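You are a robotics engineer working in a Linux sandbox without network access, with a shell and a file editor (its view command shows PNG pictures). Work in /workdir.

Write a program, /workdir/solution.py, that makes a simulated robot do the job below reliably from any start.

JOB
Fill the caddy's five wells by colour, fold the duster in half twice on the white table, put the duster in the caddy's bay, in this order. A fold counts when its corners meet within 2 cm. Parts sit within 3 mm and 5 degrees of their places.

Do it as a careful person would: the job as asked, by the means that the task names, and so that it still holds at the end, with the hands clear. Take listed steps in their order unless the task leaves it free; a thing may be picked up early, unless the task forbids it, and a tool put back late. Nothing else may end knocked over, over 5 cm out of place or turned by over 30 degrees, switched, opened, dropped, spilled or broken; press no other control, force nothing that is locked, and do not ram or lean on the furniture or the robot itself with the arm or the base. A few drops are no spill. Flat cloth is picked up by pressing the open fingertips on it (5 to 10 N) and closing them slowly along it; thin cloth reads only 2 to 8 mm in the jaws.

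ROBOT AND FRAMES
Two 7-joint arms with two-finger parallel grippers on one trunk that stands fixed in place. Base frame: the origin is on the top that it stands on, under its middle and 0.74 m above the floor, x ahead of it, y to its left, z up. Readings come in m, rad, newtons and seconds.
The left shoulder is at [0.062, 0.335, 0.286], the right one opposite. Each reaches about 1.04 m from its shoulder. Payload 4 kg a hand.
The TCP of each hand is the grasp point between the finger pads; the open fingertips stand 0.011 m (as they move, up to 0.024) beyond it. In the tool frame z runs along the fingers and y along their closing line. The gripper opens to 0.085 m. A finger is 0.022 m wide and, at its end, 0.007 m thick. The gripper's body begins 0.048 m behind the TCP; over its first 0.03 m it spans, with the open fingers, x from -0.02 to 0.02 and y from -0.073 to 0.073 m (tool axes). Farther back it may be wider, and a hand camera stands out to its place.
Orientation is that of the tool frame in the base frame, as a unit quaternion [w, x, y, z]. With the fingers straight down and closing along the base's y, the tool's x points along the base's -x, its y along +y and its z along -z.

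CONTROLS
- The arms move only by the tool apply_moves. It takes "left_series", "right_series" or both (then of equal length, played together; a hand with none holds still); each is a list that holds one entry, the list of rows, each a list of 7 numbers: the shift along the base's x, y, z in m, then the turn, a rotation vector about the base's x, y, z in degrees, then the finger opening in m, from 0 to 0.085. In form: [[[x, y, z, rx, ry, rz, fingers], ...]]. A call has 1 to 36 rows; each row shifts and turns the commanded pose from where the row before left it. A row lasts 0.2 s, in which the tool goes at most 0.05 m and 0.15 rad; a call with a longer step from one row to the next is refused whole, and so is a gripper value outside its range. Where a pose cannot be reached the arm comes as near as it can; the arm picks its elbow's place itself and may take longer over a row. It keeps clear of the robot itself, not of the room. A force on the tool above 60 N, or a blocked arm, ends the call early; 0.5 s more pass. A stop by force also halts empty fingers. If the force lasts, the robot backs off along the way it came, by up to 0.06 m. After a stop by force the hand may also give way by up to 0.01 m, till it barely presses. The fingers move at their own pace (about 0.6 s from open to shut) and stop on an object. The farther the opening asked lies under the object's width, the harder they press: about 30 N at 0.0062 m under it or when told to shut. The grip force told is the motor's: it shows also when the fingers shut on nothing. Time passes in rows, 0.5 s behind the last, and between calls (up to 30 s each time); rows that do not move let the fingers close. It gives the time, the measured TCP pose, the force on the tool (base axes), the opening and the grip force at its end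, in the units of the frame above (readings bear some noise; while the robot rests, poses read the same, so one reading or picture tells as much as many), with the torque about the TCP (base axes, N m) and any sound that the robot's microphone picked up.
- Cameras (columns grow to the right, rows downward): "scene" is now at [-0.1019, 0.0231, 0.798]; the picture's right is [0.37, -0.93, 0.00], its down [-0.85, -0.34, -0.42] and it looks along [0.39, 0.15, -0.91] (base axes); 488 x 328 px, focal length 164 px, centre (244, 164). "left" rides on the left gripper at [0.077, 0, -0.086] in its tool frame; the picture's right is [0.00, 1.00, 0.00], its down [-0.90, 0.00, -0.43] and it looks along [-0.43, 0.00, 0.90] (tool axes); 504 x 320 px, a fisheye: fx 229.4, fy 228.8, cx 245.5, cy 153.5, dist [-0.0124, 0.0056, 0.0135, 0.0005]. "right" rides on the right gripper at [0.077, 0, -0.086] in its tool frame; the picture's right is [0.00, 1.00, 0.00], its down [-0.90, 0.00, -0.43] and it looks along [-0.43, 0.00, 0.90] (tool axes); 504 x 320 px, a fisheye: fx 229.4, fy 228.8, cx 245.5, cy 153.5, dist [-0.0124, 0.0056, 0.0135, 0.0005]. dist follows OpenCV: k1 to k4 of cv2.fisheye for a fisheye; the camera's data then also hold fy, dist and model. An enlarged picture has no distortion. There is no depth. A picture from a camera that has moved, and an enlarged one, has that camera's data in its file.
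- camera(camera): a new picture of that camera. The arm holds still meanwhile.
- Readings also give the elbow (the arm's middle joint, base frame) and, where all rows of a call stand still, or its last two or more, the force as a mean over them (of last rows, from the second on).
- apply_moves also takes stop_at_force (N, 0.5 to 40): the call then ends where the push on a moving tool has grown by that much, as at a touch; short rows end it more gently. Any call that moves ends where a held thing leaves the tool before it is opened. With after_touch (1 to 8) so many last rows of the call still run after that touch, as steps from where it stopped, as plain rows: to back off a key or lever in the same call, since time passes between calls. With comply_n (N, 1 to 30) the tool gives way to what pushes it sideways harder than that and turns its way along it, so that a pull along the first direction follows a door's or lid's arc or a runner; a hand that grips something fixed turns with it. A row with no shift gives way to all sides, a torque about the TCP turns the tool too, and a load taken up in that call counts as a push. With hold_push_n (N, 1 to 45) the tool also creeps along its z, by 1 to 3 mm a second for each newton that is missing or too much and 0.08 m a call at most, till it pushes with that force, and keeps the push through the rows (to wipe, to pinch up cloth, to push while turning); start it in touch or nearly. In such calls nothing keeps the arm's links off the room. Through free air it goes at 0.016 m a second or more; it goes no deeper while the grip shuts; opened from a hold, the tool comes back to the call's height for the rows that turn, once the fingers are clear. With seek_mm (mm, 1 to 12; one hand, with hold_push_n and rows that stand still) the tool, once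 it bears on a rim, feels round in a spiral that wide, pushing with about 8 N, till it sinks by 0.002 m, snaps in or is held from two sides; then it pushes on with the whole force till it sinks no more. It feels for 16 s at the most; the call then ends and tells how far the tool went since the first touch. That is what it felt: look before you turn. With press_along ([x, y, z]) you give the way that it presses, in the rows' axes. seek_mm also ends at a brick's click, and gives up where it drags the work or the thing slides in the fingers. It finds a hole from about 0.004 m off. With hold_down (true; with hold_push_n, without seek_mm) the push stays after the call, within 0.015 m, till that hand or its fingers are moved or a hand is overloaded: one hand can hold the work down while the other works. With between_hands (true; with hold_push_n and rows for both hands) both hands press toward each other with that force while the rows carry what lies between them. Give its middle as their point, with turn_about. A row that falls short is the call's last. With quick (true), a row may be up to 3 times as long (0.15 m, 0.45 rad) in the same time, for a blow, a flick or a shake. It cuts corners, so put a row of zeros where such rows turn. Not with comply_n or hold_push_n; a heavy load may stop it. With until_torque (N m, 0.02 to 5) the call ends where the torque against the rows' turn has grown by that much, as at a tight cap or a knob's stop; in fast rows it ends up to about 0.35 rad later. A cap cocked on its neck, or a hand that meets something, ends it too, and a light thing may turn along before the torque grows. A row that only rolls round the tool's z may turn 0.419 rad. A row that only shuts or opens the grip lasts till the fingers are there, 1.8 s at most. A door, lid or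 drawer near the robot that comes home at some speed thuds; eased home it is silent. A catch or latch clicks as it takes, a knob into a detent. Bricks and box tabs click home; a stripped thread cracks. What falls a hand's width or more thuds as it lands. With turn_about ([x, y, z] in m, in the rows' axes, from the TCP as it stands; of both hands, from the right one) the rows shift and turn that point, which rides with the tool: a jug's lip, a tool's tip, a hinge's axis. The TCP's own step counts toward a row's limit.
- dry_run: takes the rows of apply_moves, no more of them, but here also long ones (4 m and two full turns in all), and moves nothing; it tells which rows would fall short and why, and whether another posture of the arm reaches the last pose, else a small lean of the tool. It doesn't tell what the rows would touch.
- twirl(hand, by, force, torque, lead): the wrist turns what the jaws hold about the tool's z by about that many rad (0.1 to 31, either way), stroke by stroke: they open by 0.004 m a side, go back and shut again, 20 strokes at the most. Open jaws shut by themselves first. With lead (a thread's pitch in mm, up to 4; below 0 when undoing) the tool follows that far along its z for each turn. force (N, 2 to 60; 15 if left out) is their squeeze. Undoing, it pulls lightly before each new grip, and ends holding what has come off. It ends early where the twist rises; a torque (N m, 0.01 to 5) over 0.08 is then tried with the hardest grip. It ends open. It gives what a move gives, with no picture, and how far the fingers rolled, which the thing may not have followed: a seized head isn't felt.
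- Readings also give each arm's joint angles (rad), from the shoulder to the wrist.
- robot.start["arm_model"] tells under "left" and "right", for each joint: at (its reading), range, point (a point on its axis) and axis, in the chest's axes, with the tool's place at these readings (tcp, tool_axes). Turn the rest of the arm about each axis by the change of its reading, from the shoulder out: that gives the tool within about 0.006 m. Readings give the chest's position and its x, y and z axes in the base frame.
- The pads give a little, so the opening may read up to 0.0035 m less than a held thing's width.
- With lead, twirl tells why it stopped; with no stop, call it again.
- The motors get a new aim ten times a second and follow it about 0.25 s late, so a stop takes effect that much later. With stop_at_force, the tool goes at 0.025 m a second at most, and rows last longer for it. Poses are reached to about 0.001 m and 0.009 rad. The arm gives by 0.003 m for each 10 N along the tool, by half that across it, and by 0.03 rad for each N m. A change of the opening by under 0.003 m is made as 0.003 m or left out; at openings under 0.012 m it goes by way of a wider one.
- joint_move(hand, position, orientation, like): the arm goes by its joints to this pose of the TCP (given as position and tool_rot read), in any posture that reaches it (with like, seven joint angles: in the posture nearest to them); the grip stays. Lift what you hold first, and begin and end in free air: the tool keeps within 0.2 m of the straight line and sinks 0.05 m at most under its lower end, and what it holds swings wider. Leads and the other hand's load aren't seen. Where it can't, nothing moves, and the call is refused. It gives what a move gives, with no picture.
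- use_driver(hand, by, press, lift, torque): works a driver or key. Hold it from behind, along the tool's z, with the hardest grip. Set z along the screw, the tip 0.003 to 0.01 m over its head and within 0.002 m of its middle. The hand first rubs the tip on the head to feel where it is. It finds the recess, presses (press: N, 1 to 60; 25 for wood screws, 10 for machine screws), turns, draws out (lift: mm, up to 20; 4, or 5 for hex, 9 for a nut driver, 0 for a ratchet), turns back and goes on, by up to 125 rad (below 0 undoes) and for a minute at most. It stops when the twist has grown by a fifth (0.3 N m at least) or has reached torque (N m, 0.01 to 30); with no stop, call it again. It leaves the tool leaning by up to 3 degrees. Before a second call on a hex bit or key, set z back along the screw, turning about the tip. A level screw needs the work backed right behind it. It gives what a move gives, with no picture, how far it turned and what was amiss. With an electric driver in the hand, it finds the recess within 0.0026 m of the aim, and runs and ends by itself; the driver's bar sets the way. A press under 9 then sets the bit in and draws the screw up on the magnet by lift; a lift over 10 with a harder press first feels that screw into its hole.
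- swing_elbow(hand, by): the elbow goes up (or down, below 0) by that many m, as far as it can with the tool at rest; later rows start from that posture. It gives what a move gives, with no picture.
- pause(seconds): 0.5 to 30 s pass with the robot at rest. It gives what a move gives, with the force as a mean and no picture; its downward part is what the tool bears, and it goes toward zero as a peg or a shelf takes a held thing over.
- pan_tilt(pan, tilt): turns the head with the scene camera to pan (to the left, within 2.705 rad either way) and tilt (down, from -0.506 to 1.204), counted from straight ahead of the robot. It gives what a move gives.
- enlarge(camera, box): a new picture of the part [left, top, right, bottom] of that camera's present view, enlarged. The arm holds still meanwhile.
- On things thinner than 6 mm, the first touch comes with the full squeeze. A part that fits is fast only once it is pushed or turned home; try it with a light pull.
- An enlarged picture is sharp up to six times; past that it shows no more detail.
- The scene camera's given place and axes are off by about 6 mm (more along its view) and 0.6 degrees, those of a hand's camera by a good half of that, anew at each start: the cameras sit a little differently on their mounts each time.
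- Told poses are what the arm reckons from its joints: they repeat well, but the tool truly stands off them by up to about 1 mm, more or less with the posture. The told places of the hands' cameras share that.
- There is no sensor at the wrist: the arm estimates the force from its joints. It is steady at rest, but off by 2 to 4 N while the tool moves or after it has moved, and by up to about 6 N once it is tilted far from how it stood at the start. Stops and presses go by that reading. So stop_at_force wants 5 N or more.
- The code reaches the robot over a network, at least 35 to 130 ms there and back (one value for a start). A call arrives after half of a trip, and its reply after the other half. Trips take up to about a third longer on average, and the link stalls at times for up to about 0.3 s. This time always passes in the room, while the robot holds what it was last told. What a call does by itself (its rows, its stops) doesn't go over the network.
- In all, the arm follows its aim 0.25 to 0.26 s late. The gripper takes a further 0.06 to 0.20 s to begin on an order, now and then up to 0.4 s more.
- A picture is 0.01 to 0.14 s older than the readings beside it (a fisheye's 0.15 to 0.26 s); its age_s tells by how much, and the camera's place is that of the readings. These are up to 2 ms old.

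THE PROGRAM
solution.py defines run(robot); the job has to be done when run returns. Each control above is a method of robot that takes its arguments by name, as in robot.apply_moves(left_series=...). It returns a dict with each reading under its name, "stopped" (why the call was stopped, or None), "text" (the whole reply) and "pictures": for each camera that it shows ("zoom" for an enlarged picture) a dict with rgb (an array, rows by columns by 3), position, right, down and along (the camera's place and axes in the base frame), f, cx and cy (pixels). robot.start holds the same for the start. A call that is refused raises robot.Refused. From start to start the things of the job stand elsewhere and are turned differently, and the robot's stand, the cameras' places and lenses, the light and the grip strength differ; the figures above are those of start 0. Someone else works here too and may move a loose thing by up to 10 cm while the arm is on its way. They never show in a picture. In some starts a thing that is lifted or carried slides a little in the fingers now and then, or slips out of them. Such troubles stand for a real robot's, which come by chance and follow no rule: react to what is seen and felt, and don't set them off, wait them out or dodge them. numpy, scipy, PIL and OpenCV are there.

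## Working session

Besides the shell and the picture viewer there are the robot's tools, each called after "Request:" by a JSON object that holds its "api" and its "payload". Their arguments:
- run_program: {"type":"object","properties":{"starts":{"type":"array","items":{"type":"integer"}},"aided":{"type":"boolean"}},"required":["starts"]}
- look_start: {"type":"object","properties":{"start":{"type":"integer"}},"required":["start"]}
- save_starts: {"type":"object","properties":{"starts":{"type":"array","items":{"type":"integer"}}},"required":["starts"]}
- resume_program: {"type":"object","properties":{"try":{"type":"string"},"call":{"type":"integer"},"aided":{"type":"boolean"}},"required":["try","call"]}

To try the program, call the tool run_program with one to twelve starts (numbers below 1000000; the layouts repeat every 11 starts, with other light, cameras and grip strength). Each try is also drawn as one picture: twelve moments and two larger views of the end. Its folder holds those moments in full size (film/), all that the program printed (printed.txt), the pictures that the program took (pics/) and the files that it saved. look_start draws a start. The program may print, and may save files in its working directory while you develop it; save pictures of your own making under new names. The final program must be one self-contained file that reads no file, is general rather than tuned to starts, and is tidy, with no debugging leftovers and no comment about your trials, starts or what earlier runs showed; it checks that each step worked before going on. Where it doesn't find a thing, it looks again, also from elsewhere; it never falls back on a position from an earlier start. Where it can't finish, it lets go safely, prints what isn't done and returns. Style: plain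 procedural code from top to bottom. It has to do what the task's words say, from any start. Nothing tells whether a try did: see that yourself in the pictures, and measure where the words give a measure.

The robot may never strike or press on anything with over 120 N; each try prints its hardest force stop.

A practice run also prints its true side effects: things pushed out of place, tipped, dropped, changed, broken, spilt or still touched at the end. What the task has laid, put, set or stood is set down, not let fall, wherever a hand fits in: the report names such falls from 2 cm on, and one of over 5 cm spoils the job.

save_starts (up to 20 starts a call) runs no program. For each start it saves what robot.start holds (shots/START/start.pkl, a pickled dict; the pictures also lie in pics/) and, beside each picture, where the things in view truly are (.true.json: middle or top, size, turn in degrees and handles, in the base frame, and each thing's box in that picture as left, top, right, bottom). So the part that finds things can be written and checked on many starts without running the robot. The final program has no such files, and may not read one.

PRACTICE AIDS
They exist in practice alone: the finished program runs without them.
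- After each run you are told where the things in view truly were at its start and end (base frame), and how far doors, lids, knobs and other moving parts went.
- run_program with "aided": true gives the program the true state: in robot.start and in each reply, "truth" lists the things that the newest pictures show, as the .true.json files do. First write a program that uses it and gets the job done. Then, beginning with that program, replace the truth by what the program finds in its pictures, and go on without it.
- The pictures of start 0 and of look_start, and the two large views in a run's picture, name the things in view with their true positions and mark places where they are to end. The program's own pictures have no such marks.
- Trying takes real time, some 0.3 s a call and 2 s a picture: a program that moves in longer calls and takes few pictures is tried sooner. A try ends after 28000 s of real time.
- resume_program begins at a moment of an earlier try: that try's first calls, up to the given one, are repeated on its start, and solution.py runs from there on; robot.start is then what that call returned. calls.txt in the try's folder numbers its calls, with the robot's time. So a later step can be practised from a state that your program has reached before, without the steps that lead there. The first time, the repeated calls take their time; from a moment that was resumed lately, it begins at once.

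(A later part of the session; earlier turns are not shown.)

```bash
cd /workdir; cat dev/seq.py; python3 dev/seq.py 072 | cut -c1-1500; cat dev/f1.py | head -40; python3 dev/f1.py | tail -30
```

```text
import sys,re,glob,os
dirs=[]
for a in sys.argv[1:]: dirs+=sorted([os.path.basename(d) for d in glob.glob('/workdir/runs/'+a+'*')],key=lambda d:(d[:3],int(d.split('start')[1])))
for d in dirs:
    out=[]
    for l in open(f'/workdir/runs/{d}/log.txt'):
        m=re.search(r'TRUE (\d+) seen .*\]\] ([\d.None]+) dist (.*)',l)
        if m:
            out.append(f"| {m[1]}:{m[2]}"); last=l
        elif 'variants' in l: out.append(l.split()[1]+' V'+''.join(l.split()[-2:]))
        elif '] round' in l:
            f=l.split('round ')[1][0]; s=''.join(w[0] for w in re.findall(r"'(\w+)'",l)).upper()
            out.append((f'N{f}' if f!='0' else '')+s)
            if f!='0' or len(s)==4:
                c=eval(re.search(r'(\[\[.*\]\])',last)[1]); ds=eval(last.split('dist ')[1]); out.append('z'+'.'.join(str(q[2]) for q in c)+('' if f=='0' else ' d%d,%d'%tuple(ds[:2]) if f=='1' else ' d%d'%ds[-1]))
        elif 'in bay' in l: out.append('INBAY d%d'%eval(last.split('dist ')[1])[-1])
        elif '] sites' in l:
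            ss=re.findall(r"\], -?\d+, '?(\w+)'?, (\w+), -?\d+\)",l); sp=re.search(r'\)\] (\S+)',l)[1]
            out.append('+'.join(('c' if c=='True' else 'h')+(a if a!='None' else '') for a,c in ss)+('' if sp=='None' else '/%d'%(float(sp)*1000)))
        elif '] fold ' in l: out.append('FOLD'+l.split()[-1])
        elif '] unwind' in l: out.append('UW')
        elif '] slide' in l: out.append('SLIDE')
        elif 'clamp' in l: out.append('cl'+l.split()[3][3:])
        elif 'raised' in l: out.append('BAY')
        elif 'STOP' in l: out.append('STOP('+('drop' if 'left the tool' in l else 'force' if 'force' in l else '?')+')')
        elif 'pinched' in l:
            w=[float(x) for x in re.findall(r', ([\d.]+)\)',l)]
            out.append('P'+','.join('%d'%round(x*1e4) for x in w))
        elif 'laid False' in l: out.append('LAIDX')
        elif 'hard to park' in l: out.append('PARK')
        elif 'END' in l: out.append(l.split()[1]+' wall %d cpu %d'%(float(l.split()[4]),float(l.split()[6])))
    print(d,' '.join(o for o in out if o)); print()
072_start12 232s] V00 | 1:0.2 ce P29 | 2:0.39 hr+cr/120 P32,23 | 3:0.44 c0+c0/198 P32,49 UW | 4:0.88 FFFR z1.2.1.25 | 5:0.91 FFFF z1.2.1.24 P20,29 | 6:0.93 FFFF z1.2.1.1 P23 | 7:0.94 FFFF z1.2.1.1 FOLD1 P29,29 UW | 8:0.51 N1RF z5.1.2.4 d10,22 P32 | 9:0.51 N1RF z3.1.2.3 d10,22 FOLD2 P49,23 | 10:0.5 N1RR z4.1.1.3 d17,21 P32 | 11:0.49 N1RR z4.1.2.4 d16,21 FOLD2 P68,108 LAIDX | 12:0.31 c P40 | 13:0.3 ce P79 | 14:0.44 hr+cr/150 P23,29 | 15:0.68 c0+c0/190 P29,29 | 16:0.92 HFFF z1.1.6.1 c0+c0/190 P29,29 | 17:0.89 HFFF z1.1.5.1 c0+c0/184 P29,92 | 18:0.94 FHFH z1.1.6.1 c0+h0/164 P29,29 | 19:0.75 c P23 | 20:0.58 cr+hr/150 P29,36 | 21:0.66 h45+c45/119 P16,20 | 22:0.65 cr+hr/150 P29,32 | 23:0.7 hr+cr/150 P23,29 UW | 24:0.68 cr+hr/150 P29,29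 | 25:0.76 1386s] wall 2563 cpu 37

072_start13 242s] V200 | 1:0.21 ce P36 PARK | 2:0.43 cr+hr/150 P40,61 | 3:0.32 ce P40 | 4:0.69 c20+h0/156 P80,32 | 5:0.75 c20+c20/197 P76,23 PARK PARK | 6:0.91 HHHF z1.1.1.4 h0+c20/154 | 7:0.91 HHHF z1.1.1.4 c20+h0/150 P23,23 | 8:0.71 h0+c20/168 P84,23 | 9:0.82 FHR c20+c20/153 P61,27 | 10:0.79 c P23 | 11:0.52 hr+cr/150 UW | 12:0.52 cr+hr/150 P27,71 | 13:0.72 c20+c0/176 P21,27 | 14:0.75 cr+hr/150 P23,23 | 15:0.81 FFHH z1.2.1.2 c20+c20/187 P23,27 | 16:0.89 HHFF z1.1.1.3 c20+h0/156 P23,27 | 17:0.79 c20+c20/191 P23,32 PARK PARK | 18:0.91 HFF c20+c20/175 P27,23 | 19:0.79 c P21 | 20:0.38 cr+hr/150 P63,13 P57 | 21:0.41 h0+c0/120 P23,84 STOP(drop) LAIDX PARK | 22:0.35 1375s] wall 2520 cpu 60

072_start14 236s] V01 | 1:0.2 ce P35 | 2:0.55 cr+hr/150 P38,24 | 3:0.52 hr+cr/120 P32,10 P24 UW | 4:0.64 c0+h0/132 P24,24 UW | 5:0.72 cr+hr/150 P24,38 | 6:0.63 c0+c0/188 P24,24 | 7:0.85 FF c0+c0/188 P21,28 | 8:0.86 RF c0+h0/140 P28,24 | 9:0.74 c0+c0/184 P32,80 | 10:0.88 FHF c0+h0/136 P28,80 | 11:0.73 c P32 | 12:0.54 h0+c0/202 P18,101 STOP(drop) | 13:0.67 c0+c0/190 P28,24 | 14:0.89 HFFR z7.1.1.9 c0+c0/192 P21,28 | 15:0.93 RFFF z1.3.1.12 | 16:0.97 RFFF z3.4.1.18 | 17:0.96 RFFF z2.4.1.18 P24 | 18:0.97 RFFF z3.4.1.15 P7 | 19:0.96 RFFF z2.4.1.15 c0+c0/190 P21,24 | 20:0.88 FRFH z2.1.1.1 h20+c0/116 P46,28 UW | 21:0.72 c0+c0/182 P24,24 | 22:0.86 1368s] wall 2466 cpu 43

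072_start15 STOP(drop) STOP(?) 346s] wall 363 cpu 11

072_start16 STOP(?) 234s] V00 | 1:0.22 ce P40 | 2:0.27 c P40 | 3:0.43 cr+hr/150 P31,37 | 4:0.38 hr+cr/120 P37,37 | 5:0.38 hr+cr/120 P19,25 | 6:0.57 hr+cr/150 P25,40 LAIDX UW | 7:0.39 hr+cr/150 P71,19 UW | 8:0.33 ce P31 | 9:0.32 ce P28 | 10:0.34 cr+hr/150 P31,37 UW | 11:0.56 hr+cr/150 P25,31 UW | 12:0.66 cr+hr/150 P31,28 | 13:0.73 h0+c45/118 | 14:0.73 h45+c0/118 | 15:0.73 h20+c45/117 | 16:0.73 h45+c20/117 | 17:0.73 h45+c45/123 | 18:0.73 hr+cr/150 P43,28 UW | 19:0.7 c0+h0/136 P28,28 | 20:0.74 c0+c45/134 P28,25 | 21:0.73 ce P28 | 22:0.44 cr+hr/150 P31,28 UW | 23:0.68 c0+h0/138 | 24:0.68 c20+h0/136 | 25:0.68 c0+h45/142 | 26:0.68 c45+h0/142 | 27:0.68 c20+h45/139 | 28:0.68 c45+h45/147 | 29:0.68 cr+hr/150 P25,25 UW | 30:0.65 1394s] wall 2726 cpu 43

072_start17 STOP(?) STOP(drop) STOP(drop) 419s] V200 | 1:0.21 ce P86 | 2:0.32 c P29 | 3:0.62 c20+c20/191 P32,25 | 4:0.85 FHFR z1.1.10.1 h0+c20/122 P29,25 UW | 5:0.73 c20+c20/181 P25,29 | 6:0.94 FFHF z1.5.1.1 c20+c0/194 P25,25 | 7:0.96 FFFF z1.5.1.14 P22,32 | 8:0.98 FFFF z1.5.1.10 FOLD1 P29,25 | 9:0.49 N1FF z1.1.3.11 d13,15 FOLD2 P29,61 | 10:0.49 N1RF z1.1.3.11 d11,16 P29 | 11:0.48 N1HF z1.1.2.11 d12,16 FOLD2 P65,108 LAIDX | 12:0.27 N2 z3.2.1.15 d24 FOLD3 P108 BAY | 13:0.24 INBAY d215 c P25 | 14:0.5 cr+hr/150 P29,25 | 15:0.63 c20+c20/175 P36,65 | 16:0.82 FF h0+c20/160 | 17:0.82 FF h0+c0/160 | 18:0.82 FF h0+c45/168 | 19:0.82 FF h20+c20/159 | 20:0.82 FF h45+c20/163 | 21:0.82 FF h20+c0/156 | 22:0.82 FF h45+c0/164 P25,29 UW | 23:0.88 FFF c20+c20/189 P36,25 UW | 24:0.82 HFF c20+c20/185 P79,58 UW | 25:0.95 FFFF z5.8.1.22 P25,29 | 26:0.96 FRFF z4.8.1.9 | 27:0.98 FFF c20+c20/191 P14,61 | 28:0.93 1576s] wall 2693 cpu 48

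072_start18 STOP(drop) 344s] wall 282 cpu 13

072_start19 PARK 287s] V201 | 1:0.21 ce P38 | 2:0.31 ce P32 | 3:0.31 ce P24 | 4:0.46 ce P28 | 5:0.32 hr+cr/150 P63,28 | 6:0.77 h0+c20/144 P18,56 STOP(drop) LAIDX | 7:0.79 h0+c20/136 P28,24 | 8:0.71 cr+hr/150 P24,21 PARK | 9:0.6 h0+c20/132 P24,24 UW | 10:0.62 c P32 | 11:0.42 hr+cr/150 P24,21 | 12:0.75 h0+c20/126 P24,21 | 13:0.71 c20+h0/156 P24,24 PARK | 14:0.88 HFF h0+c20/136 P28,0 P24 LAIDX PARK | 15:0.69 cr+hr/150 | 16:0.69 hr+cr/150 P24,24 | 17:0.57 hr+cr/150 P59,24 | 18:0.5 ce P24 | 19:0.38 c P24 | 20:0.4 ce P28 | 21:0.62 1426s] wall 2735 cpu 50

072_start20 STOP(drop) STOP(drop) 374s] V00 | 1:0.22 ce P36 | 2:0.36 h0+h0/172 P39,45 | 3:0.51 c P21 | 4:0.4 cr+hr/150 P36,21 | 5:0.49 c P24 | 6:0.44 c0+h0/200 P24,33 UW | 7:0.37 c0+c0/192 P24,81 | 8:0.94 RFFF z1.1.1.1 STOP(drop) | 9:0.97 FFFF z1.1.1.1 P12,33 | 10:0.98 FFFF z1.1.1.1 FOLD1 P24,27 | 11:0.51 N1FH z1.1.3.1 d7,8 FOLD2 P33,84 | 12:0.27 N2 z5.2.1.4 d15 FOLD3 P45 BAY | 13:0.25 c P33 | 14:0.31 ce P60 | 15:0.33 ce P45 | 16:0.38 ce P57 | 17:0.43 ce P27 | 18:0.41 c0+h0/140 P33,24 | 19:0.81 c0+c0/172 P27,33 LAIDX STOP(drop) | 20:0.92 FFFH z9.3.1.13 c0+c0/188 P27,27 | 21:0.91 FFFH z11.1.1.12 c0+c0/182 P27,27 | 22:0.93 FFFH z9.1.1.13 c0+c0/188 P27,33 | 23:0.93 FFFR z8.5.1.13 | 24:0.96 FFFF z9.2.1.13 P15,27 | 25:0.97 FFFF z8.2.1.13 FOLD1 P24,24 | 26:0.5 1515s] wall 2839 cpu 42

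072_start22 STOP(drop) 291s] V01 | 1:0.18 ce P31 | 2:0.41 hr+cr/120 P29,24 | 3:0.59 c0+c0/196 P31,29 STOP(drop) | 4:0.85 FFF c0+c0/190 P29,29 | 5:0.89 FFF c0+c0/192 P29,29 | 6:0.9 FFF c0+c0/192 P29,29 | 7:0.89 FFF c0+c0/196 P29,29 | 8:0.9 FFF c0+c0/194 P29,24 | 9:0.89 FFF c0+c0/194 P29,29 | 10:0.89 FFF ce P19 | 11:0.89 FFF c0+c0/192 P29,29 | 12:0.82 c0+c0/190 P29,29 | 13:0.84 FF c0+c0/202 P29,29 | 14:0.8 ce P19 | 15:0.37 h0+c0/198 P29,24 | 16:0.64 c0+c0/188 P24,29 | 17:0.9 HFFH z1.2.19.1 c0+c0/190 P29,24 | 18:0.89 FFF c0+c0/190 P24,29 | 19:0.84 FFF c0+c0/190 P29,24 | 20:0.81 c P24 | 21:0.65 cr+hr/150 P29,53 UW | 22:0.63 h45+h45/151 P24,29 UW | 23:0.83 h0+c0/140 P29,29 | 24:0.79 1424s] wall 2489 cpu 40

072_start23 234s] V201 | 1:0.2 ce P39 | 2:0.35 ce P31 | 3:0.47 hr+cr/150 P29,60 | 4:0.7 c20+h0/146 P23,29 | 5:0.88 FHF h0+c20/152 | 6:0.88 FHF h20+c20/151 | 7:0.88 FHF h0+c45/158 P29,16 STOP(drop) LAIDX | 8:0.4 ce P31 | 9:0.58 c20+h0/150 P29,29 | 10:0.71 hr+cr/150 P21,36 | 11:0.75 cr+hr/150 P29,21 | 12:0.84 HHHR z1.1.3.1 hr+cr/150 P23,29 | 13:0.74 h0+h0/233 P29,0 P52 UW | 14:0.65 c20+h0/134 P31,0 P31 | 15:0.72 c P31 | 16:0.47 hr+cr/150 P0,16 P36 | 17:0.32 ce P31 | 18:0.35 cr+hr/120 P29,13 P31 | 19:0.59 hr+cr/150 P60,31 | 20:0.46 ce P57 | 21:0.37 ce P52 | 22:0.41 ce P60 | 23:0.41 ce P23 | 24:0.5 h0+c0/122 P23,29 | 25:0.62 1369s] wall 2720 cpu 38

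import re,glob,sys,numpy as np
np.set_printoptions(precision=0,suppress=True,linewidth=200)
for f in sorted(glob.glob('/workdir/runs/0[567]*/log.txt')+glob.glob('/workdir/runs/08*/log.txt')):
    T=[]
    for l in open(f):
        m=re.search(r'TRUE (\d+) seen (\[\[.*\]\]) ([\d.]+)',l)
        if m: T.append((int(m[1]),np.array(eval(m[2]),float),float(m[3])))
    for (k,a,sa),(k2,b,sb) in zip(T,T[1:]):
        if sa>0.9 and 0.46<sb<0.54:
            d=np.linalg.norm(b[:,None,:2]-b[:,:2],axis=2)
            prs=[(i,(i+1)%4) for i in range(4) if d[i,(i+1)%4]<45]
            if len(prs)!=2: continue
            (i,j),(p,q)=prs   # i-j meet, p-q meet; edges j-p and q-i are the open ones
            u=(a[p]+a[q]-a[i]-a[j])[:2]; u/=np.linalg.norm(u)
            v=(b[p]+b[q]-b[i]-b[j])[:2]; v/=np.linalg.norm(v); n=np.array([-v[1],v[0]])
            print(f[14:-8],k,sa,'sides',np.linalg.norm(a-np.roll(a,-1,0),axis=1),'z',a[:,2],'pred',np.array([(a[i]-a[j])[:2]@u,(a[q]-a[p])[:2]@u]),'got',np.array([(b[i]-b[j])[:2]@v,(b[q]-b[p])[:2]@v]),'across',np.array([(b[i]-b[j])[:2]@n,(b[q]-b[p])[:2]@n]),'z',b[[i,j,q,p],2],'len',np.array([d[i,q],d[j,p]]))
051_start4 6 0.99 sides [312. 314. 301. 289.] z [ 4.  1.  1. 30.] pred [ -4. -31.] got [ -0. -22.] across [  1. -14.] z [ 3.  1. 31.  3.] len [293. 314.]
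065_start0 7 0.98 sides [303. 304. 282. 288.] z [ 7.  4.  4. 18.] pred [-17. -33.] got [ -4. -24.] across [  7. -15.] z [ 9.  1. 20.  1.] len [290. 310.]
065_start2 12 0.96 sides [302. 302. 306. 296.] z [10.  8. 10.  3.] pred [5. 2.] got [-1.  3.] across [  1. -16.] z [ 1. 11.  1.  9.] len [311. 307.]
065_start2 33 0.96 sides [285. 280. 297. 298.] z [11.  1. 12. 12.] pred [41. 29.] got [21. 19.] across [-10.  15.] z [24.  1. 19.  1.] len [298. 300.]
065_start4 45 0.93 sides [274. 275. 305. 281.] z [ 1.  7.  9. 19.] pred [-32. -27.] got [-27.  -0.] across [-22.   4.] z [13. 21.  1.  6.] len [309. 283.]
065_start6 21 0.97 sides [295. 303. 304. 298.] z [ 5. 19.  1. 13.] pred [27. 18.] got [ 7. 18.] across [-2. -8.] z [ 1.  5.  1. 15.] len [314. 303.]
067_start1 9 0.97 sides [291. 297. 306. 300.] z [17. 22.  2.  1.] pred [11. -4.] got [15. -7.] across [-4.  1.] z [24.  2. 16.  1.] len [293. 315.]
067_start11 7 0.94 sides [304. 287. 298. 300.] z [ 6. 17.  4. 11.] pred [-6. -0.] got [ 3. -4.] across [2. 4.] z [20.  1. 17.  1.] len [302. 309.]
072_start12 7 0.94 sides [312. 309. 288. 312.] z [1. 2. 1. 1.] pred [14. 38.] got [10. 20.] across [-3. -8.] z [1. 2. 5. 4.] len [314. 304.]
072_start17 8 0.98 sides [306. 310. 314. 311.] z [ 1.  5.  1. 10.] pred [10.  2.] got [3. 8.] across [15.  0.] z [ 1.  3.  1. 11.] len [317. 312.]
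072_start20 10 0.98 sides [311. 310. 316. 312.] z [1. 1. 1. 1.] pred [10.  5.] got [6. 6.] across [5. 3.] z [1. 3. 1. 1.] len [317. 317.]
072_start20 25 0.97 sides [306. 303. 305. 308.] z [ 8.  2.  1. 13.] pred [-19. -13.] got [-12. -13.] across [10. -2.] z [ 1.  1. 16.  4.] len [309. 310.]
```

```bash
cd /workdir; cat dev/tw.py; ls runs | tail -40; sed -n '/round/,$p' runs/072_start20/log.txt | cut -c1-170 | head -70
```

```text
__name__='x'
exec(open('/workdir/dev/tv.py').read())
import re
ims=[]; size=310
for spec in sys.argv[2:]:
    d,ks=spec.split(':'); acts={}; k=0
    for l in open('/workdir/runs/%s/log.txt'%d):
        m=re.search(r'TRUE (\d+) ',l)
        if m: k=int(m[1]); acts[k]=[[],'']
        elif '] sites' in l: acts[k][0]=re.findall(r'\(\[(-?[\d.]+), (-?[\d.]+)\], (-?\d+)',l)
        elif 'pinched' in l: acts[k][1]+=' P'+','.join('%d'%round(float(x)*1e4) for x in re.findall(r', ([\d.]+)\)',l))
        elif '] plan' in l and k: acts[k][1]+=' to%d'%heading([float(x) for x in re.search(r'\[\s*(-?[\d.]+)\s+(-?[\d.]+)\s*\]',l[12:]).groups()])
        elif 'laid False' in l: acts[k][1]+=' X'
    for part in ks.split(','):
      a,b=(part.split('-')+[part])[:2] if '-' in part else (part,part)
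      for k in range(int(a),int(b)+1):
        if not os.path.exists('/workdir/runs/%s/s%02d.pk'%(d,k)): continue
        p,t=loadpk('/workdir/runs/%s/s%02d.pk'%(d,k))
        spots=MAP[duster_patch(p,MAP,0.002)]
        if len(spots)<50: continue
        seen=map_duster(p,spots,0.002); cs=[c for c in seen['corners'] if c['clear']>0.7]
        im=draw(seen,t,cs,'',size=size); mid=seen['places'][seen['patch']].mean(0)
        px=lambda q: tuple(int(round(v)) for v in ((np.asarray(q)[:2]-mid+0.22)/(0.44/size))[::-1])
        for x,y,c in acts.get(k,[[]])[0]:
            c0=np.array([float(x),float(y)]); w=toward(float(c))
            for s,col in ((1,(0,0,0)),(-1,(255,255,255))): cv2.line(im,px(c0+s*w*0.0245-0.011*left_of(w)),px(c0+s*w*0.0245+0.011*left_of(w)),col,3)
        cv2.putText(im,'%s %d %.2f%s'%(d[9:],k,t.get('lies_open',0),acts.get(k,[0,''])[1]),(3,14),0,0.5,(0,255,255),1); ims.append(im)
save('m',grid(ims,int(sys.argv[1])))
064_start4
065_start0
065_start1
065_start10
065_start2
065_start3
065_start4
065_start5
065_start6
065_start7
065_start8
065_start9
066_start4
067_start0
067_start1
067_start10
067_start11
067_start2
067_start3
067_start4
067_start5
067_start6
067_start7
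067_start8
067_start9
068_start1
069_start1
070_start1
071_start1
072_start12
072_start13
072_start14
072_start15
072_start16
072_start17
072_start18
072_start19
072_start20
072_start22
072_start23
[298 378s] round 0 0.235 []
[298 378s] plan 0.0179 11.3555 [ 0. -1.] [ 0.318 -0.175] {'right': array([13.5014,  0.    ,  0.    ])}
[298 378s] sites [([0.296, 0.151], 104, 'e', True, 0)] None 0 (0,)
[301 385s] unmoved 0 4532
[305 391s] pinched [('right', 0.027, 0.0036)] 10
[307 396s] laid True [0.0033] 
[309 404s] laid True [0.0033] 
[320 420s] TRUE 2 seen [[411, 34, 3], [260, 120, 7], [369, -48, 1], [295, -203, 1]] 0.36 dist [92, 172, 174, 200, 264, 325]
[320 420s] round 0 0.3632 []
[320 420s] plan 0.027 -11.7008 [-1. -0.] [ 0.179 -0.   ] {'left': array([11.7008,  0.    ,  0.    ]), 'right': array([11.7008, 10.    ,  0.    ])}
[320 420s] sites [([0.26, 0.061], -82, 0, False, 4), ([0.304, -0.151], 102, 0, False, 0)] 0.172 0 (0,)
[323 426s] unmoved 0 6540
[328 435s] pinched [('left', 0.0269, 0.0039), ('right', 0.029, 0.0045)] 10
[330 441s] laid True [0.0039, 0.0036] 
[332 448s] laid True [0.0039, 0.0036] 
[340 459s] elbow left [0.0788 0.2907 0.7047] [0.165, 0.317, 0.693]
[345 465s] TRUE 3 seen [[408, 23, 4], [158, 126, 1], [325, -69, 3], [252, -128, 5]] 0.51 dist [94, 124, 217, 257, 270, 271]
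[345 465s] round 0 0.5046 []
[345 465s] plan 0.0392 77.0362 [0. 1.] [0.318 0.175] {'left': array([-75.,   0.,   0.])}
[345 465s] sites [([0.368, 0.015], -165, None, True, 0)] None 0 (0,)
[348 471s] unmoved 0 11723
[352 477s] pinched [('left', 0.0263, 0.0021)] 10
[354 483s] laid True [0.0021] 
[356 491s] laid True [0.0021] 
[367 509s] TRUE 4 seen [[304, 221, 1], [271, 14, 1], [314, -176, 1], [342, -18, 1]] 0.4 dist [78, 160, 195, 210, 242, 397]
[367 509s] round 0 0.3927 []
[367 509s] plan 0.0244 11.9202 [1. 0.] [0.433 0.   ] {'left': array([-11.9202,   0.    ,   0.    ]), 'right': array([-11.9202,   0.    ,   0.    ])}
[367 509s] sites [([0.31, -0.131], 78, 'r', True, 0), ([0.351, 0.062], 258, 'r', False, 0)] 0.15 0 (0,)
[370 515s] unmoved 0 8687
[375 523s] pinched [('right', 0.0264, 0.0036), ('left', 0.0273, 0.0021)] 10
[377 529s] laid True [0.0021, 0.0015] 
[379 538s] laid True [0.0021, 0.0015] 
[390 556s] elbow left [0.2172 0.2225 0.6615] [0.2562, 0.272, 0.654]
[395 562s] TRUE 5 seen [[312, 63, 1], [204, -25, 1], [465, -114, 1], [375, 62, 1]] 0.49 dist [63, 139, 192, 198, 234, 276]
[395 562s] round 0 0.516 []
[395 562s] plan 0.0411 71.5835 [ 0. -1.] [ 0.318 -0.175] {'right': array([105.,   0.,   0.])}
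[395 562s] sites [([0.243, -0.012], 15, None, True, 0)] None 0 (0,)
[398 569s] unmoved 0 5787
[402 575s] pinched [('right', 0.0256, 0.0024)] 10
[404 581s] laid True [0.0024] 
[406 589s] laid True [0.0024] 
[417 610s] TRUE 6 seen [[274, 37, 1], [313, -224, 1], [381, 53, 1], [337, 129, 4]] 0.44 dist [88, 108, 112, 264, 285, 354]
[417 610s] round 0 0.4506 []
[417 610s] plan 0.0212 11.7956 [1. 0.] [0.433 0.   ] {'left': array([-11.7956,   0.    ,   0.    ]), 'right': array([-11.7956,   0.    ,   0.    ])}
[417 610s] sites [([0.337, -0.188], 27, 0, True, 51), ([0.379, 0.017], -61, 0, False, -40)] 0.2 0 (0,)
[420 616s] unmoved 0 10701
[425 624s] pinched [('right', 0.0257, 0.0024), ('left', 0.0275, 0.0033)] 10
[427 630s] laid True [0.0033, 0.0024] 
[429 638s] laid True [0.0033, 0.0024] 
[440 656s] elbow right [ 0.2236 -0.2453  0.6645] [0.162, -0.07, 0.6008]
[444 668s] unwind right [-2.69, 0.346, -2.089, 1.758, 0.419, 1.438, -0.752] True [-1.141, -0.152, -0.117, 1.775, 0.033, 1.353, -0.286]
[446 668s] TRUE 7 seen [[264, 101, 1], [431, -160, 1], [453, 94, 1], [351, 163, 1]] 0.37 dist [107, 123, 189, 255, 310, 333]
[446 668s] round 0 0.3796 []
[446 668s] plan 0.0354 -30.8975 [-1. -0.] [ 0.1785 -0.    ] {'left': array([-149.1025,    0.    ,    0.    ]), 'right': array([30.8975,  0.    ,  0.    ])}
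[446 668s] sites [([0.294, 0.071], -67, 0, True, 8), ([0.413, -0.128], 133, 0, True, -12)] 0.192 0 (0,)
[449 677s] unmoved 0 5180
[454 686s] pinched [('left', 0.0264, 0.0024), ('right', 0.0259, 0.0081)] 10
[456 692s] laid True [0.0024, 0.0024] 
[458 699s] laid True [0.0024, 0.0024] 
[466 713s] elbow left [0.11   0.2749 0.7003] [0.1811, 0.3289, 0.6891]
[471 722s] TRUE 8 seen [[167, 170, 1], [154, -126, 1], [455, -167, 1], [464, 146, 1]] 0.94 dist [296, 298, 304, 313, 412, 443]
[471 722s] round 0 0.9745 ['rough', 'flat', 'flat', 'flat']
[474 728s] unmoved 0 15048
[484 755s] STOP apply_moves stopped in row 3 (right hand): the held thing left the tool; the commanded pose is now the measured one
[488 760s] elbow right [ 0.1395 -0.2187  0.684 ] [0.206, -0.263, 0.6749]
[493 766s] TRUE 9 seen [[160, 161, 1], [151, -150, 1], [457, -167, 1], [464, 145, 1]] 0.97 dist [304, 306, 311, 312, 430, 442]
[493 766s] round 0 1.0041 ['flat', 'flat', 'flat', 'flat']
[496 771s] unmoved 0 23814
[501 779s] pinched [('right', 0.0255, 0.0012), ('left', 0.0272, 0.0033)] 7
[512 796s] TRUE 10 seen [[162, 160, 1], [154, -151, 1], [463, -170, 1], [474, 146, 1]] 0.98 dist [310, 311, 312, 316, 437, 447]
```

```bash
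cd /workdir; python3 dev/tw.py 6 072_start12:4,16,17,18 072_start13:6,9,15,16,18 072_start14:7,8,10,14,15,20 072_start17:4,6,16,23,24,28 072_start19:14 072_start20:20,21 072_start22:4,8,17 072_start23:5,12 072_start12:7; python3 dev/seq.py 067 065 | cut -c1-1300
```

```text
067_start0 STOP(drop) STOP(drop) 166s] wall 131 cpu 5

067_start1 STOP(?) STOP(?) 246s] V450 | 1:0.2 h P128 | 2:0.27 c P26 | 3:0.43 h0+c45/120 P32,29 | 4:0.57 c45+c45/197 P26,0 | 5:0.6 c45+c45/197 P19,48 | 6:0.95 RFF c45+c45/203 P0,29 | 7:0.94 RFF c0+c45/192 P26,29 | 8:0.94 FFRF z16.17.2.1 STOP(drop) | 9:0.97 FFFF z17.22.2.1 P48,26 | 10:0.51 N1FF z16.24.2.1 d17,27 P32 cl cl cl038 | 11:0.31 c P26 | 12:0.24 h90+h0/75 P61,67 | 13:0.45 h0+h0/140 P61,26 | 14:0.71 c45+h45/61 P48,61 STOP(drop) LAIDX | 15:0.28 h P38 | 16:0.31 1012s] wall 1415 cpu 38

067_start2 STOP(drop) STOP(?) STOP(?) 149s] wall 103 cpu 5

067_start3 264s] V451 | 1:0.2 h0 P73 | 2:0.3 h0+h90/75 P38,73 | 3:0.38 c P28 | 4:0.45 c P38 | 5:0.46 c P3 | 6:0.42 c P35 | 7:0.49 c P0 | 8:0.46 c P0 | 9:0.44 c P32 | 10:0.42 c P10 | 11:0.53 h90+h0/69 P88,66 | 12:0.59 h0+h0/106 P63,32 | 13:0.53 c P35 | 14:0.58 c P35 | 15:0.53 h0+c45/116 P73,28 | 16:0.64 c45+h0/132 P32,38 PARK | 17:0.76 h0+c45/108 P28,32 | 18:0.7 1025s] wall 1433 cpu 42

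067_start4 234s] V00 | 1:0.24 c P40 | 2:0.63 c90+h0/71 P40,28 | 3:0.51 h0+h0/116 P28,24 | 4:0.54 c P56 | 5:0.49 h0+h90/195 P28,24 | 6:0.64 c0+h0/106 P44,12 STOP(drop) LAIDX PARK | 7:0.38 h0+h0/64 P28,56 | 8:0.25 h0 P32 | 9:0.33 c0 P44 | 10:0.32 h P64 | 11:0.39 h0 P72 STOP(drop) LAIDX | 12:0.39 h0 P68 | 13:0.37 c P20 | 14:0.33 c P24 | 15:0.38 h45+h0/126 P64,64 | 16:0.63 h0+c0/108 | 17:0.63 h45+c0/112 P24,28 | 18:0.74 1060s] wall 1550 cpu 90

067_start5 STOP(drop) STOP(drop) 270s] V450 | 1:0.22 h P64 LAIDX | 2:0.2 c P52 | 3:0.42 h0+c90/79 STOP(drop) P4,24 | 4:0.41 h0+c90/81 P20,24 STOP(force) | 5:0.51 c45+c45/179 P24,20 | 6:0.48 h0+c45/152 | 7:0.48 h0+c0/146 | 8:0.48 h0+c90/181 | 9:0.48 c45+h0/124 | 10:0.48 c0+h0/120 | 11:0.48 c90+h0/151 P60,32 | 12:0.77 c45+h0/148 P0,27 | 13:0.72 h0+c45/118 | 14:0.72 c0+h0/64 P24,32 LAIDX | 15:0.28 c P64 | 16:0.43 h0+c90/97 P24,27 LAIDX | 17:0.55 h0+c45/104 | 18:0.55 h0+c0/100 | 19:0.55 h0+c45/94 | 20:0.55 h0+c90/121 | 21:0.55 h0+h90/67 | 22:0.55 h0+c0/90 P52,24 LAIDX | 23:0.33 1039s] wall 1314 cpu 56

067_start6 STOP(drop) 249s] V01 | 1:0.21 h | 2:0.21 c P36 | 3:0.21 c P77 | 4:0.4 c P43 | 5:0.44 c P29 | 6:0.43 c0+h90/169 P79,79 STOP(drop) LAIDX | 7:0.26 h0 P36 | 8:0.22 h P108 | 9:0.38 c0+h90/65 P48,101 STOP(force) | 10:0.31 c P31 | 11:0.43 h0+h0/138 P65,36 | 12:0.34 h0 P29 | 13:0.51 h90+h90/78 P77,19 | 14:0.42 c0+c0/126 P31,31 | 15:0.74 h0+h0/92 P31,60 | 16:0.65 c0+c0/122 P91,41 STOP(drop) | 17:0.71 c0+h0/166 P67,41 | 18:0.81 1031s] wall 1580 cpu 46

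067_start7 228s] V451 | 1:0.21 h0 P84 | 2:0.41 h0+c45/62 P20,84 STOP(force) | 3:0.31 c P28 | 4:0.45 h0+c45/150 P36,24 | 5:0.79 c45+c45/203 P24,0 | 6:0.8 c0+c45/196 P60,20 LAIDX | 7:0.51 c45+h0/132 P28,44 | 8:0.65 c P20 | 9:0.49 c90+h0/85 P0,68 | 10:0.45 c90+h0/63 P24,44 | 11:0.31 h0 P64 | 12:0.48 h0 P40 | 13:0.23 c P36 | 14:0.28 h0 P24 | 15:0.34 h0 P28 | 16:0.32 h P60 | 17:0.31 996s] wall 1412 cpu 24

067_start8 264s] V00 | 1:0.21 h P23 | 2:0.28 h P53 STOP(drop) LAIDX | 3:0.27 h P76 | 4:0.31 c P32 | 5:0.44 c P21 | 6:0.47 h90+c0/77 P67,23 LAIDX | 7:0.42 c P8 STOP(drop) LAIDX | 8:0.24 c P53 | 9:0.33 c P63 | 10:0.37 h P40 | 11:0.34 c P61 | 12:0.34 h0+h0/82 P27,23 | 13:0.47 h0+c0/76 P63,44 PARK PARK | 14:0.6 c0+h0/118 P23,21 LAIDX | 15:0.28 c P32 | 16:0.29 c0 P40 | 17:0.27 1063s] wall 1675 cpu 45

067_start9 STOP(drop) 287s] V450 | 1:0.22 c P64 | 2:0.18 c P29 | 3:0.38 c P45 | 4:0.38 h0 P29 | 5:0.3 c P0 | 6:0.31 c P29 | 7:0.4 h45+h0/62 P0,35 | 8:0.37 h0 P88 | 9:0.35 h0 P51 | 10:0.37 h0+h90/73 P83,40 | 11:0.45 c90+h0/65 P40,24 | 12:0.36 h90+c0/105 P29,48 STOP(?) LAIDX PARK | 13:0.29 h0 P24 | 14:0.32 c90+h90/70 P45,19 | 15:0.58 c45+h45/71 | 16:0.58 c45+h0/66 P16,24 | 17:0.57 1045s] wall 1645 cpu 60

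067_start10 237s] V01 | 1:0.21 c P68 | 2:0.2 h P23 | 3:0.33 c P44 | 4:0.42 h0 P36 | 5:0.37 h0 P60 | 6:0.29 h90+h90/78 P32,36 | 7:0.34 h P36 | 8:0.23 h P20 | 9:0.3 h0 P32 | 10:0.43 h0 P40 | 11:0.46 h90+h90/76 P20,20 LAIDX | 12:0.31 h P85 | 13:0.26 h P72 | 14:0.23 h P44 | 15:0.25 h P85 | 16:0.25 h0 P8 | 17:0.33 h0 P36 | 18:0.32 1020s] wall 1626 cpu 52

067_start11 237s] V451 | 1:0.18 h P68 | 2:0.21 c P68 | 3:0.41 h0+c45/170 P19,25 | 4:0.79 c45+c45/189 P47,25 | 5:0.93 HFRF z4.22.3.1 h0+c45/176 P56,0 | 6:0.9 RFRF z4.22.4.11 | 7:0.94 FFFF z6.17.4.11 P25,25 | 8:0.51 N1RF z17.20.1.1 d17,19 | 9:0.51 N1FF z13.20.1.1 d15,19 P31 P25 | 10:0.42 c90+h45/63 P43,19 STOP(drop) LAIDX | 11:0.47 c45+c45/201 P47,43 | 12:0.46 c45+c45/151 P56,47 | 13:0.47 h45+c45/97 P19,77 | 14:0.37 h0 P37 | 15:0.35 1022s] wall 1549 cpu 41

065_start0 STOP(drop) | 1:0.18 P64 | 2:0.32 | 3:0.41 P20 | 4:0.67 P20,0 | 5:0.65 P20,24 | 6:0.97 | 7:0.98 P24,44 | 8:0.51 | 9:0.51 SLIDE STOP(drop) | 10:0.51 P36 cl06 | 11:0.27 P68 BAY | 12:0.24 INBAY d105 974s] wall 1459 cpu 28

065_start1 STOP(?) 548s] wall 625 cpu 21

065_start2 | 1:0.21 P25 | 2:0.34 | 3:0.43 | 4:0.38 P21 | 5:0.52 P25,0 | 6:0.52 P0 | 7:0.51 P21 | 8:0.46 | 9:0.39 P51 | 10:0.85 P21,25 STOP(force) | 11:0.92 | 12:0.96 P25,25 | 13:0.5 STOP(drop) | 14:0.5 P32 | 15:0.21 P25 | 16:0.34 P15 | 17:0.47 | 18:0.47 | 19:0.47 P25 | 20:0.37 | 21:0.35 P25 | 22:0.49 | 23:0.49 P61 | 24:0.32 P25 | 25:0.3 P25 | 26:0.23 | 27:0.24 P40 | 28:0.4 P25,21 | 29:0.89 P47,21 | 30:0.9 P11,29 | 31:0.92 | 32:0.96 | 33:0.96 P25,25 | 34:0.5 | 35:0.5 P40 | 36:0.2 P47 | 37:0.24 | 38:0.18 | 39:0.2 | 40:0.22 P40 | 41:0.21 | 42:0.2 | 43:0.14 | 44:0.17 P51 | 45:0.19 | 46:0.21 | 47:0.21 P72 | 48:0.24 P21 | 49:0.4 P44 | 50:0.47 P0,25 | 51:0.47 P11,65 LAIDX 2509s] wall 4728 cpu 137

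065_start3 STOP(?) STOP(drop) | 1:0.2 P35 | 2:0.34 | 3:0.35 P24 | 4:0.43 P0 | 5:0.44 P21 | 6:0.34 P32 | 7:0.71 P0 | 8:0.73 P21 | 9:0.37 P24 | 10:0.67 P18,18 | 11:0.39 P66 | 12:0.29 P24 | 13:0.73 P24,28 STOP(drop) LAIDX | 14:0.49 P95 | 15:0.52 | 16:0.45 P0 | 17:0.45 P35 | 18:0.3 | 19:0.29 | 20:0.27 P77 | 21:0.34 P21 | 22:0.31 | 23:0.31 P46 | 24:0.28 P63 | 25:0.4 P32 | 26:0.69 P21 | 27:0.43 | 28:0.27 | 29:0.31 P28 | 30:0.32 P21 | 31:0.45 | 32:0.31 P56 | 33:0.73 P0,53 | 34:0.76 P0,66 | 35:0.76 P63 STOP(drop) LAIDX | 36:0.72 P28 | 37:0.34 | 38:0.36 P73 | 39:0.54 P24 | 40:0.34 | 41:0.35 P28 | 42:0.45 P21 | 43:0.29 | 44:0.33 | 45:0.31 P28 | 46:0.53 P24 | 47:0.32 P77 | 48:0.31 P80 | 49:0.39 | 50:0.27 | 51:0.35 P46 | 52:0.38 P63 | 53:0.22 | 54:0.25 | 55:0.26 P66 | 56:0.4 P28 | 57:0.32 | 58:0.25 | 59:0.27 P0 | 60:0.28 P63 | 61:0.28 | 62:0.23 | 63:0.25 P123 | 64:0.27 P28 | 65:0.3 | 66:0.28 | 67:0.33 P63 | 68:0.46 P24 | 69:0.32 P84 | 70:0.38 P73 | 71:0.26 | 72:0.38 P63 | 73:0.3 P84 | 74:0.29 | 75:0.22 P18 STOP(drop) | 76:0.22 P46 | 77:0.24 | 78:0.2 | 79:0.19 P0 2937s] wall 6224 cpu 109

065_start4 | 1:0.24 P76 | 2:0.35 | 3:0.37 P32 | 4:0.39 P56 | 5:0.27 | 6:0.28 P48 | 7:0.38 P56 | 8:0.46 | 9:0.31 P68 | 10:0.55 P20 | 11:0.36 STOP(drop) LAIDX | 12:0.18 P36 | 13:0.38 | 14:0.38 P32 | 15:0.5 P68 | 16:0.34 | 17:0.38 | 18:0.34 P36 | 19:0.41 P0 | 20:0.42 P36 | 21:0.37 | 22:0.3 P24 | 23:0.88 | 24:0.88 P24,24 STOP(drop) LAIDX | 25:0.47 P44 | 26:0.4 | 27:0.3 | 28:0.41 P64 | 29:0.4 P120 | 30:0.31 | 31:0.36 P32 | 32:0.6 P40 | 33:0.36 P12 | 34:0.47 P108 | 35:0.32 P68 | 36:0.37 P72 | 37:0.33 | 38:0.25 | 39:0.24 P52 | 40:0.5 P0,24 | 41:0.48 P48 | 42:0.57 P12 | 43:0.47 P48,44 | 44:0.93 | 45:0.93 P40,36 | 46:0.5 STOP(drop) | 47:0.5 P48 cl104 | 48:0.28 P32 | 49:0.37 P60 | 50:0.5 P40 | 51:0.38 P120 |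 52:0.74 P0,12 | 53:0.72 P20,0 | 54:0.75 P52,48 STOP(drop) LAIDX | 55:0.36 P72 | 56:0.37 | 57:0.4 | 58:0.35 P20 | 59:0.44 P32 | 60:0.23 P64 | 61:0.38 P20 | 62:0.57 | 63:0.37 P76 2634s] wall 5810 cpu 91

065_start5 STOP(drop) STOP(drop) STOP(drop) STOP(drop) STOP(?) 459s] wall 481 cpu 17

065_start6 STOP(drop) | 1:0.21 P29 | 2:0.28 P17 | 3:0.45 P31 | 4:0.52 P53 | 5:0.61 P0 | 6:0.64 P19 | 7:0.36 | 8:0.32 P36 | 9:0.47 P77 | 10:0.31 P31 | 11:0.32 P60 | 12:0.25 P67 | 13:0.43 P0 | 14:0.42 P0 | 15:0.41 P65 | 16:0.36 P60 | 17:0.42 P19 | 18:0.35 | 19:0.39 P19 | 20:0.97 STOP(drop) | 21:0.97 P24,60 | 22:0.51 | 23:0.49 P43 cl024 cl048 | 24:0.3 P72 | 25:0.33 P7 STOP(drop) | 26:0.39 P19,0 | 27:0.4 P24,19 | 28:0.36 P72 | 29:0.37 | 30:0.33 | 31:0.32 P60 | 32:0.4 P79 | 33:0.4 P48 | 34:0.33 P41 | 35:0.39 P43 | 36:0.39 P43 | 37:0.35 | 38:0.33 P72 | 39:0.67 P12,24 STOP(drop) LAIDX | 40:0.33 P31 STOP(drop) LAIDX | 41:0.25 P139 | 42:0.28 | 43:0.25 P67 | 44:0.66 P31 | 45:0.32 P43 | 46:0.43 P7,0 | 47:0.44 P43,0 | 48:0.44 P72,0 | 49:0.43 P55,0 | 50:0.43 P24,0 2395s] wall 4345 cpu 75

065_start7 | 1:0.21 P48 | 2:0.39 | 3:0.4 | 4:0.41 P48 | 5:0.42 P0 | 6:0.41 P0 | 7:0.41 P20 | 8:0.37 P68 | 9:0.84 | 10:0.9 P36,28 | 11:0.51 | 12:0.51 P36 cl112 | 13:0.29 P0 | 14:0.29 P44 | 15:0.37 | 16:0.29 | 17:0.31 P64 | 18:0.42 P64 | 19:0.29 | 20:0.27 P68 | 21:0.77 P20 | 22:0.34 | 23:0.39 | 24:0.33 P84 | 25:0.61 P20,20 | 26:0.91 | 27:0.91 P0,44 | 28:0.91 P24 | 29:0.56 | 30:0.33 | 31:0.48 P32 | 32:0.52 P8,40 STOP(drop) LAIDX | 33:0.4 P28 | 34:0.42 | 35:0.36 | 36:0.31 P32 | 37:0.4 P32 | 38:0.36 | 39:0.41 P40 | 40:0.51 P24 | 41:0.36 | 42:0.35 | 43:0.27 P84 | 44:0.4 P52 | 45:0.27 | 46:0.29 P36 | 47:0.37 P64 | 48:0.33 P68 | 49:0.67 P64 | 50:0.34 P24 | 51:0.54 P96 | 52:0.26 P0 | 53:0.28 P64 | 54:0.32 | 55:0.34 | 56:0.28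 P52 | 57:0.45 P24,16 STOP(drop) LAIDX | 58:0.39 P28 | 59:0.49 | 60:0.38 P32 | 61:0.76 P24 | 62:0.41 | 63:0.29 P48 | 64:0.57 P44,0 | 65:0.58 P24,0 2891s] wall 5531 cpu 100

065_start8 | 1:0.21 P40 | 2:0.31 | 3:0.33 | 4:0.28 P23 | 5:0.48 P0 | 6:0.48 P21 | 7:0.45 P23 | 8:0.84 | 9:0.91 P23,21 | 10:0.5 P21,17 | 11:0.94 STOP(force) | 12:0.97 | 13:0.97 P23,23 | 14:0.5 | 15:0.52 P40 | 16:0.23 P57 | 17:0.24 | 18:0.2 | 19:0.22 | 20:0.23 P23 | 21:0.41 P23 | 22:0.77 P21 | 23:0.3 | 24:0.31 P23 | 25:0.36 P23 | 26:0.26 P0 | 27:0.3 P27 | 28:0.34 P17 | 29:0.44 P32 | 30:0.27 P21 | 31:0.3 P21 | 32:0.34 | 33:0.35 | 34:0.44 P23 | 35:0.48 | 36:0.48 | 37:0.48 | 38:0.48 | 39:0.48 | 40:0.48 P21 | 41:0.32 | 42:0.37 P17 | 43:0.48 P44 | 44:0.32 | 45:0.33 P27 | 46:0.3 P0,67 | 47:0.32 P63 | 48:0.28 | 49:0.2 P32 | 50:0.36 P23 | 51:0.4 | 52:0.58 P23 | 53:0.85 P21 | 54:0.51 | 55:0.36 | 56:0.32 P84 | 57:0.44 P21 | 58:0.36 P71 2400s] wall 4254 cpu 114

065_start9 STOP(drop) STOP(drop) 398s] wall 483 cpu 16

065_start10 | 1:0.21 P72 LAIDX LAIDX | 2:0.19 P68 | 3:0.19 | 4:0.19 | 5:0.16 | 6:0.18 P68 | 7:0.38 | 8:0.32 P20 | 9:0.34 P0 | 10:0.35 | 11:0.35 | 12:0.35 | 13:0.35 | 14:0.35 P64 | 15:0.35 P32 | 16:0.47 P29 | 17:0.33 | 18:0.3 | 19:0.25 P32 | 20:0.32 P0,29 | 21:0.3 P29 | 22:0.4 P20 | 23:0.56 P20 | 24:0.34 P72 | 25:0.35 P32 | 26:0.29 P52 | 27:0.44 P23 | 28:0.3 | 29:0.3 | 30:0.35 P56 | 31:0.43 P29 | 32:0.31 | 33:0.3 | 34:0.29 P32 | 35:0.34 P23 | 36:0.3 | 37:0.33 P60 | 38:0.45 | 39:0.45 | 40:0.45 | 41:0.45 | 42:0.45 | 43:0.45 | 44:0.45 | 45:0.45 | 46:0.45 | 47:0.45 | 48:0.45 | 49:0.45 | 50:0.45 1642s] wall 3055 cpu 80
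```

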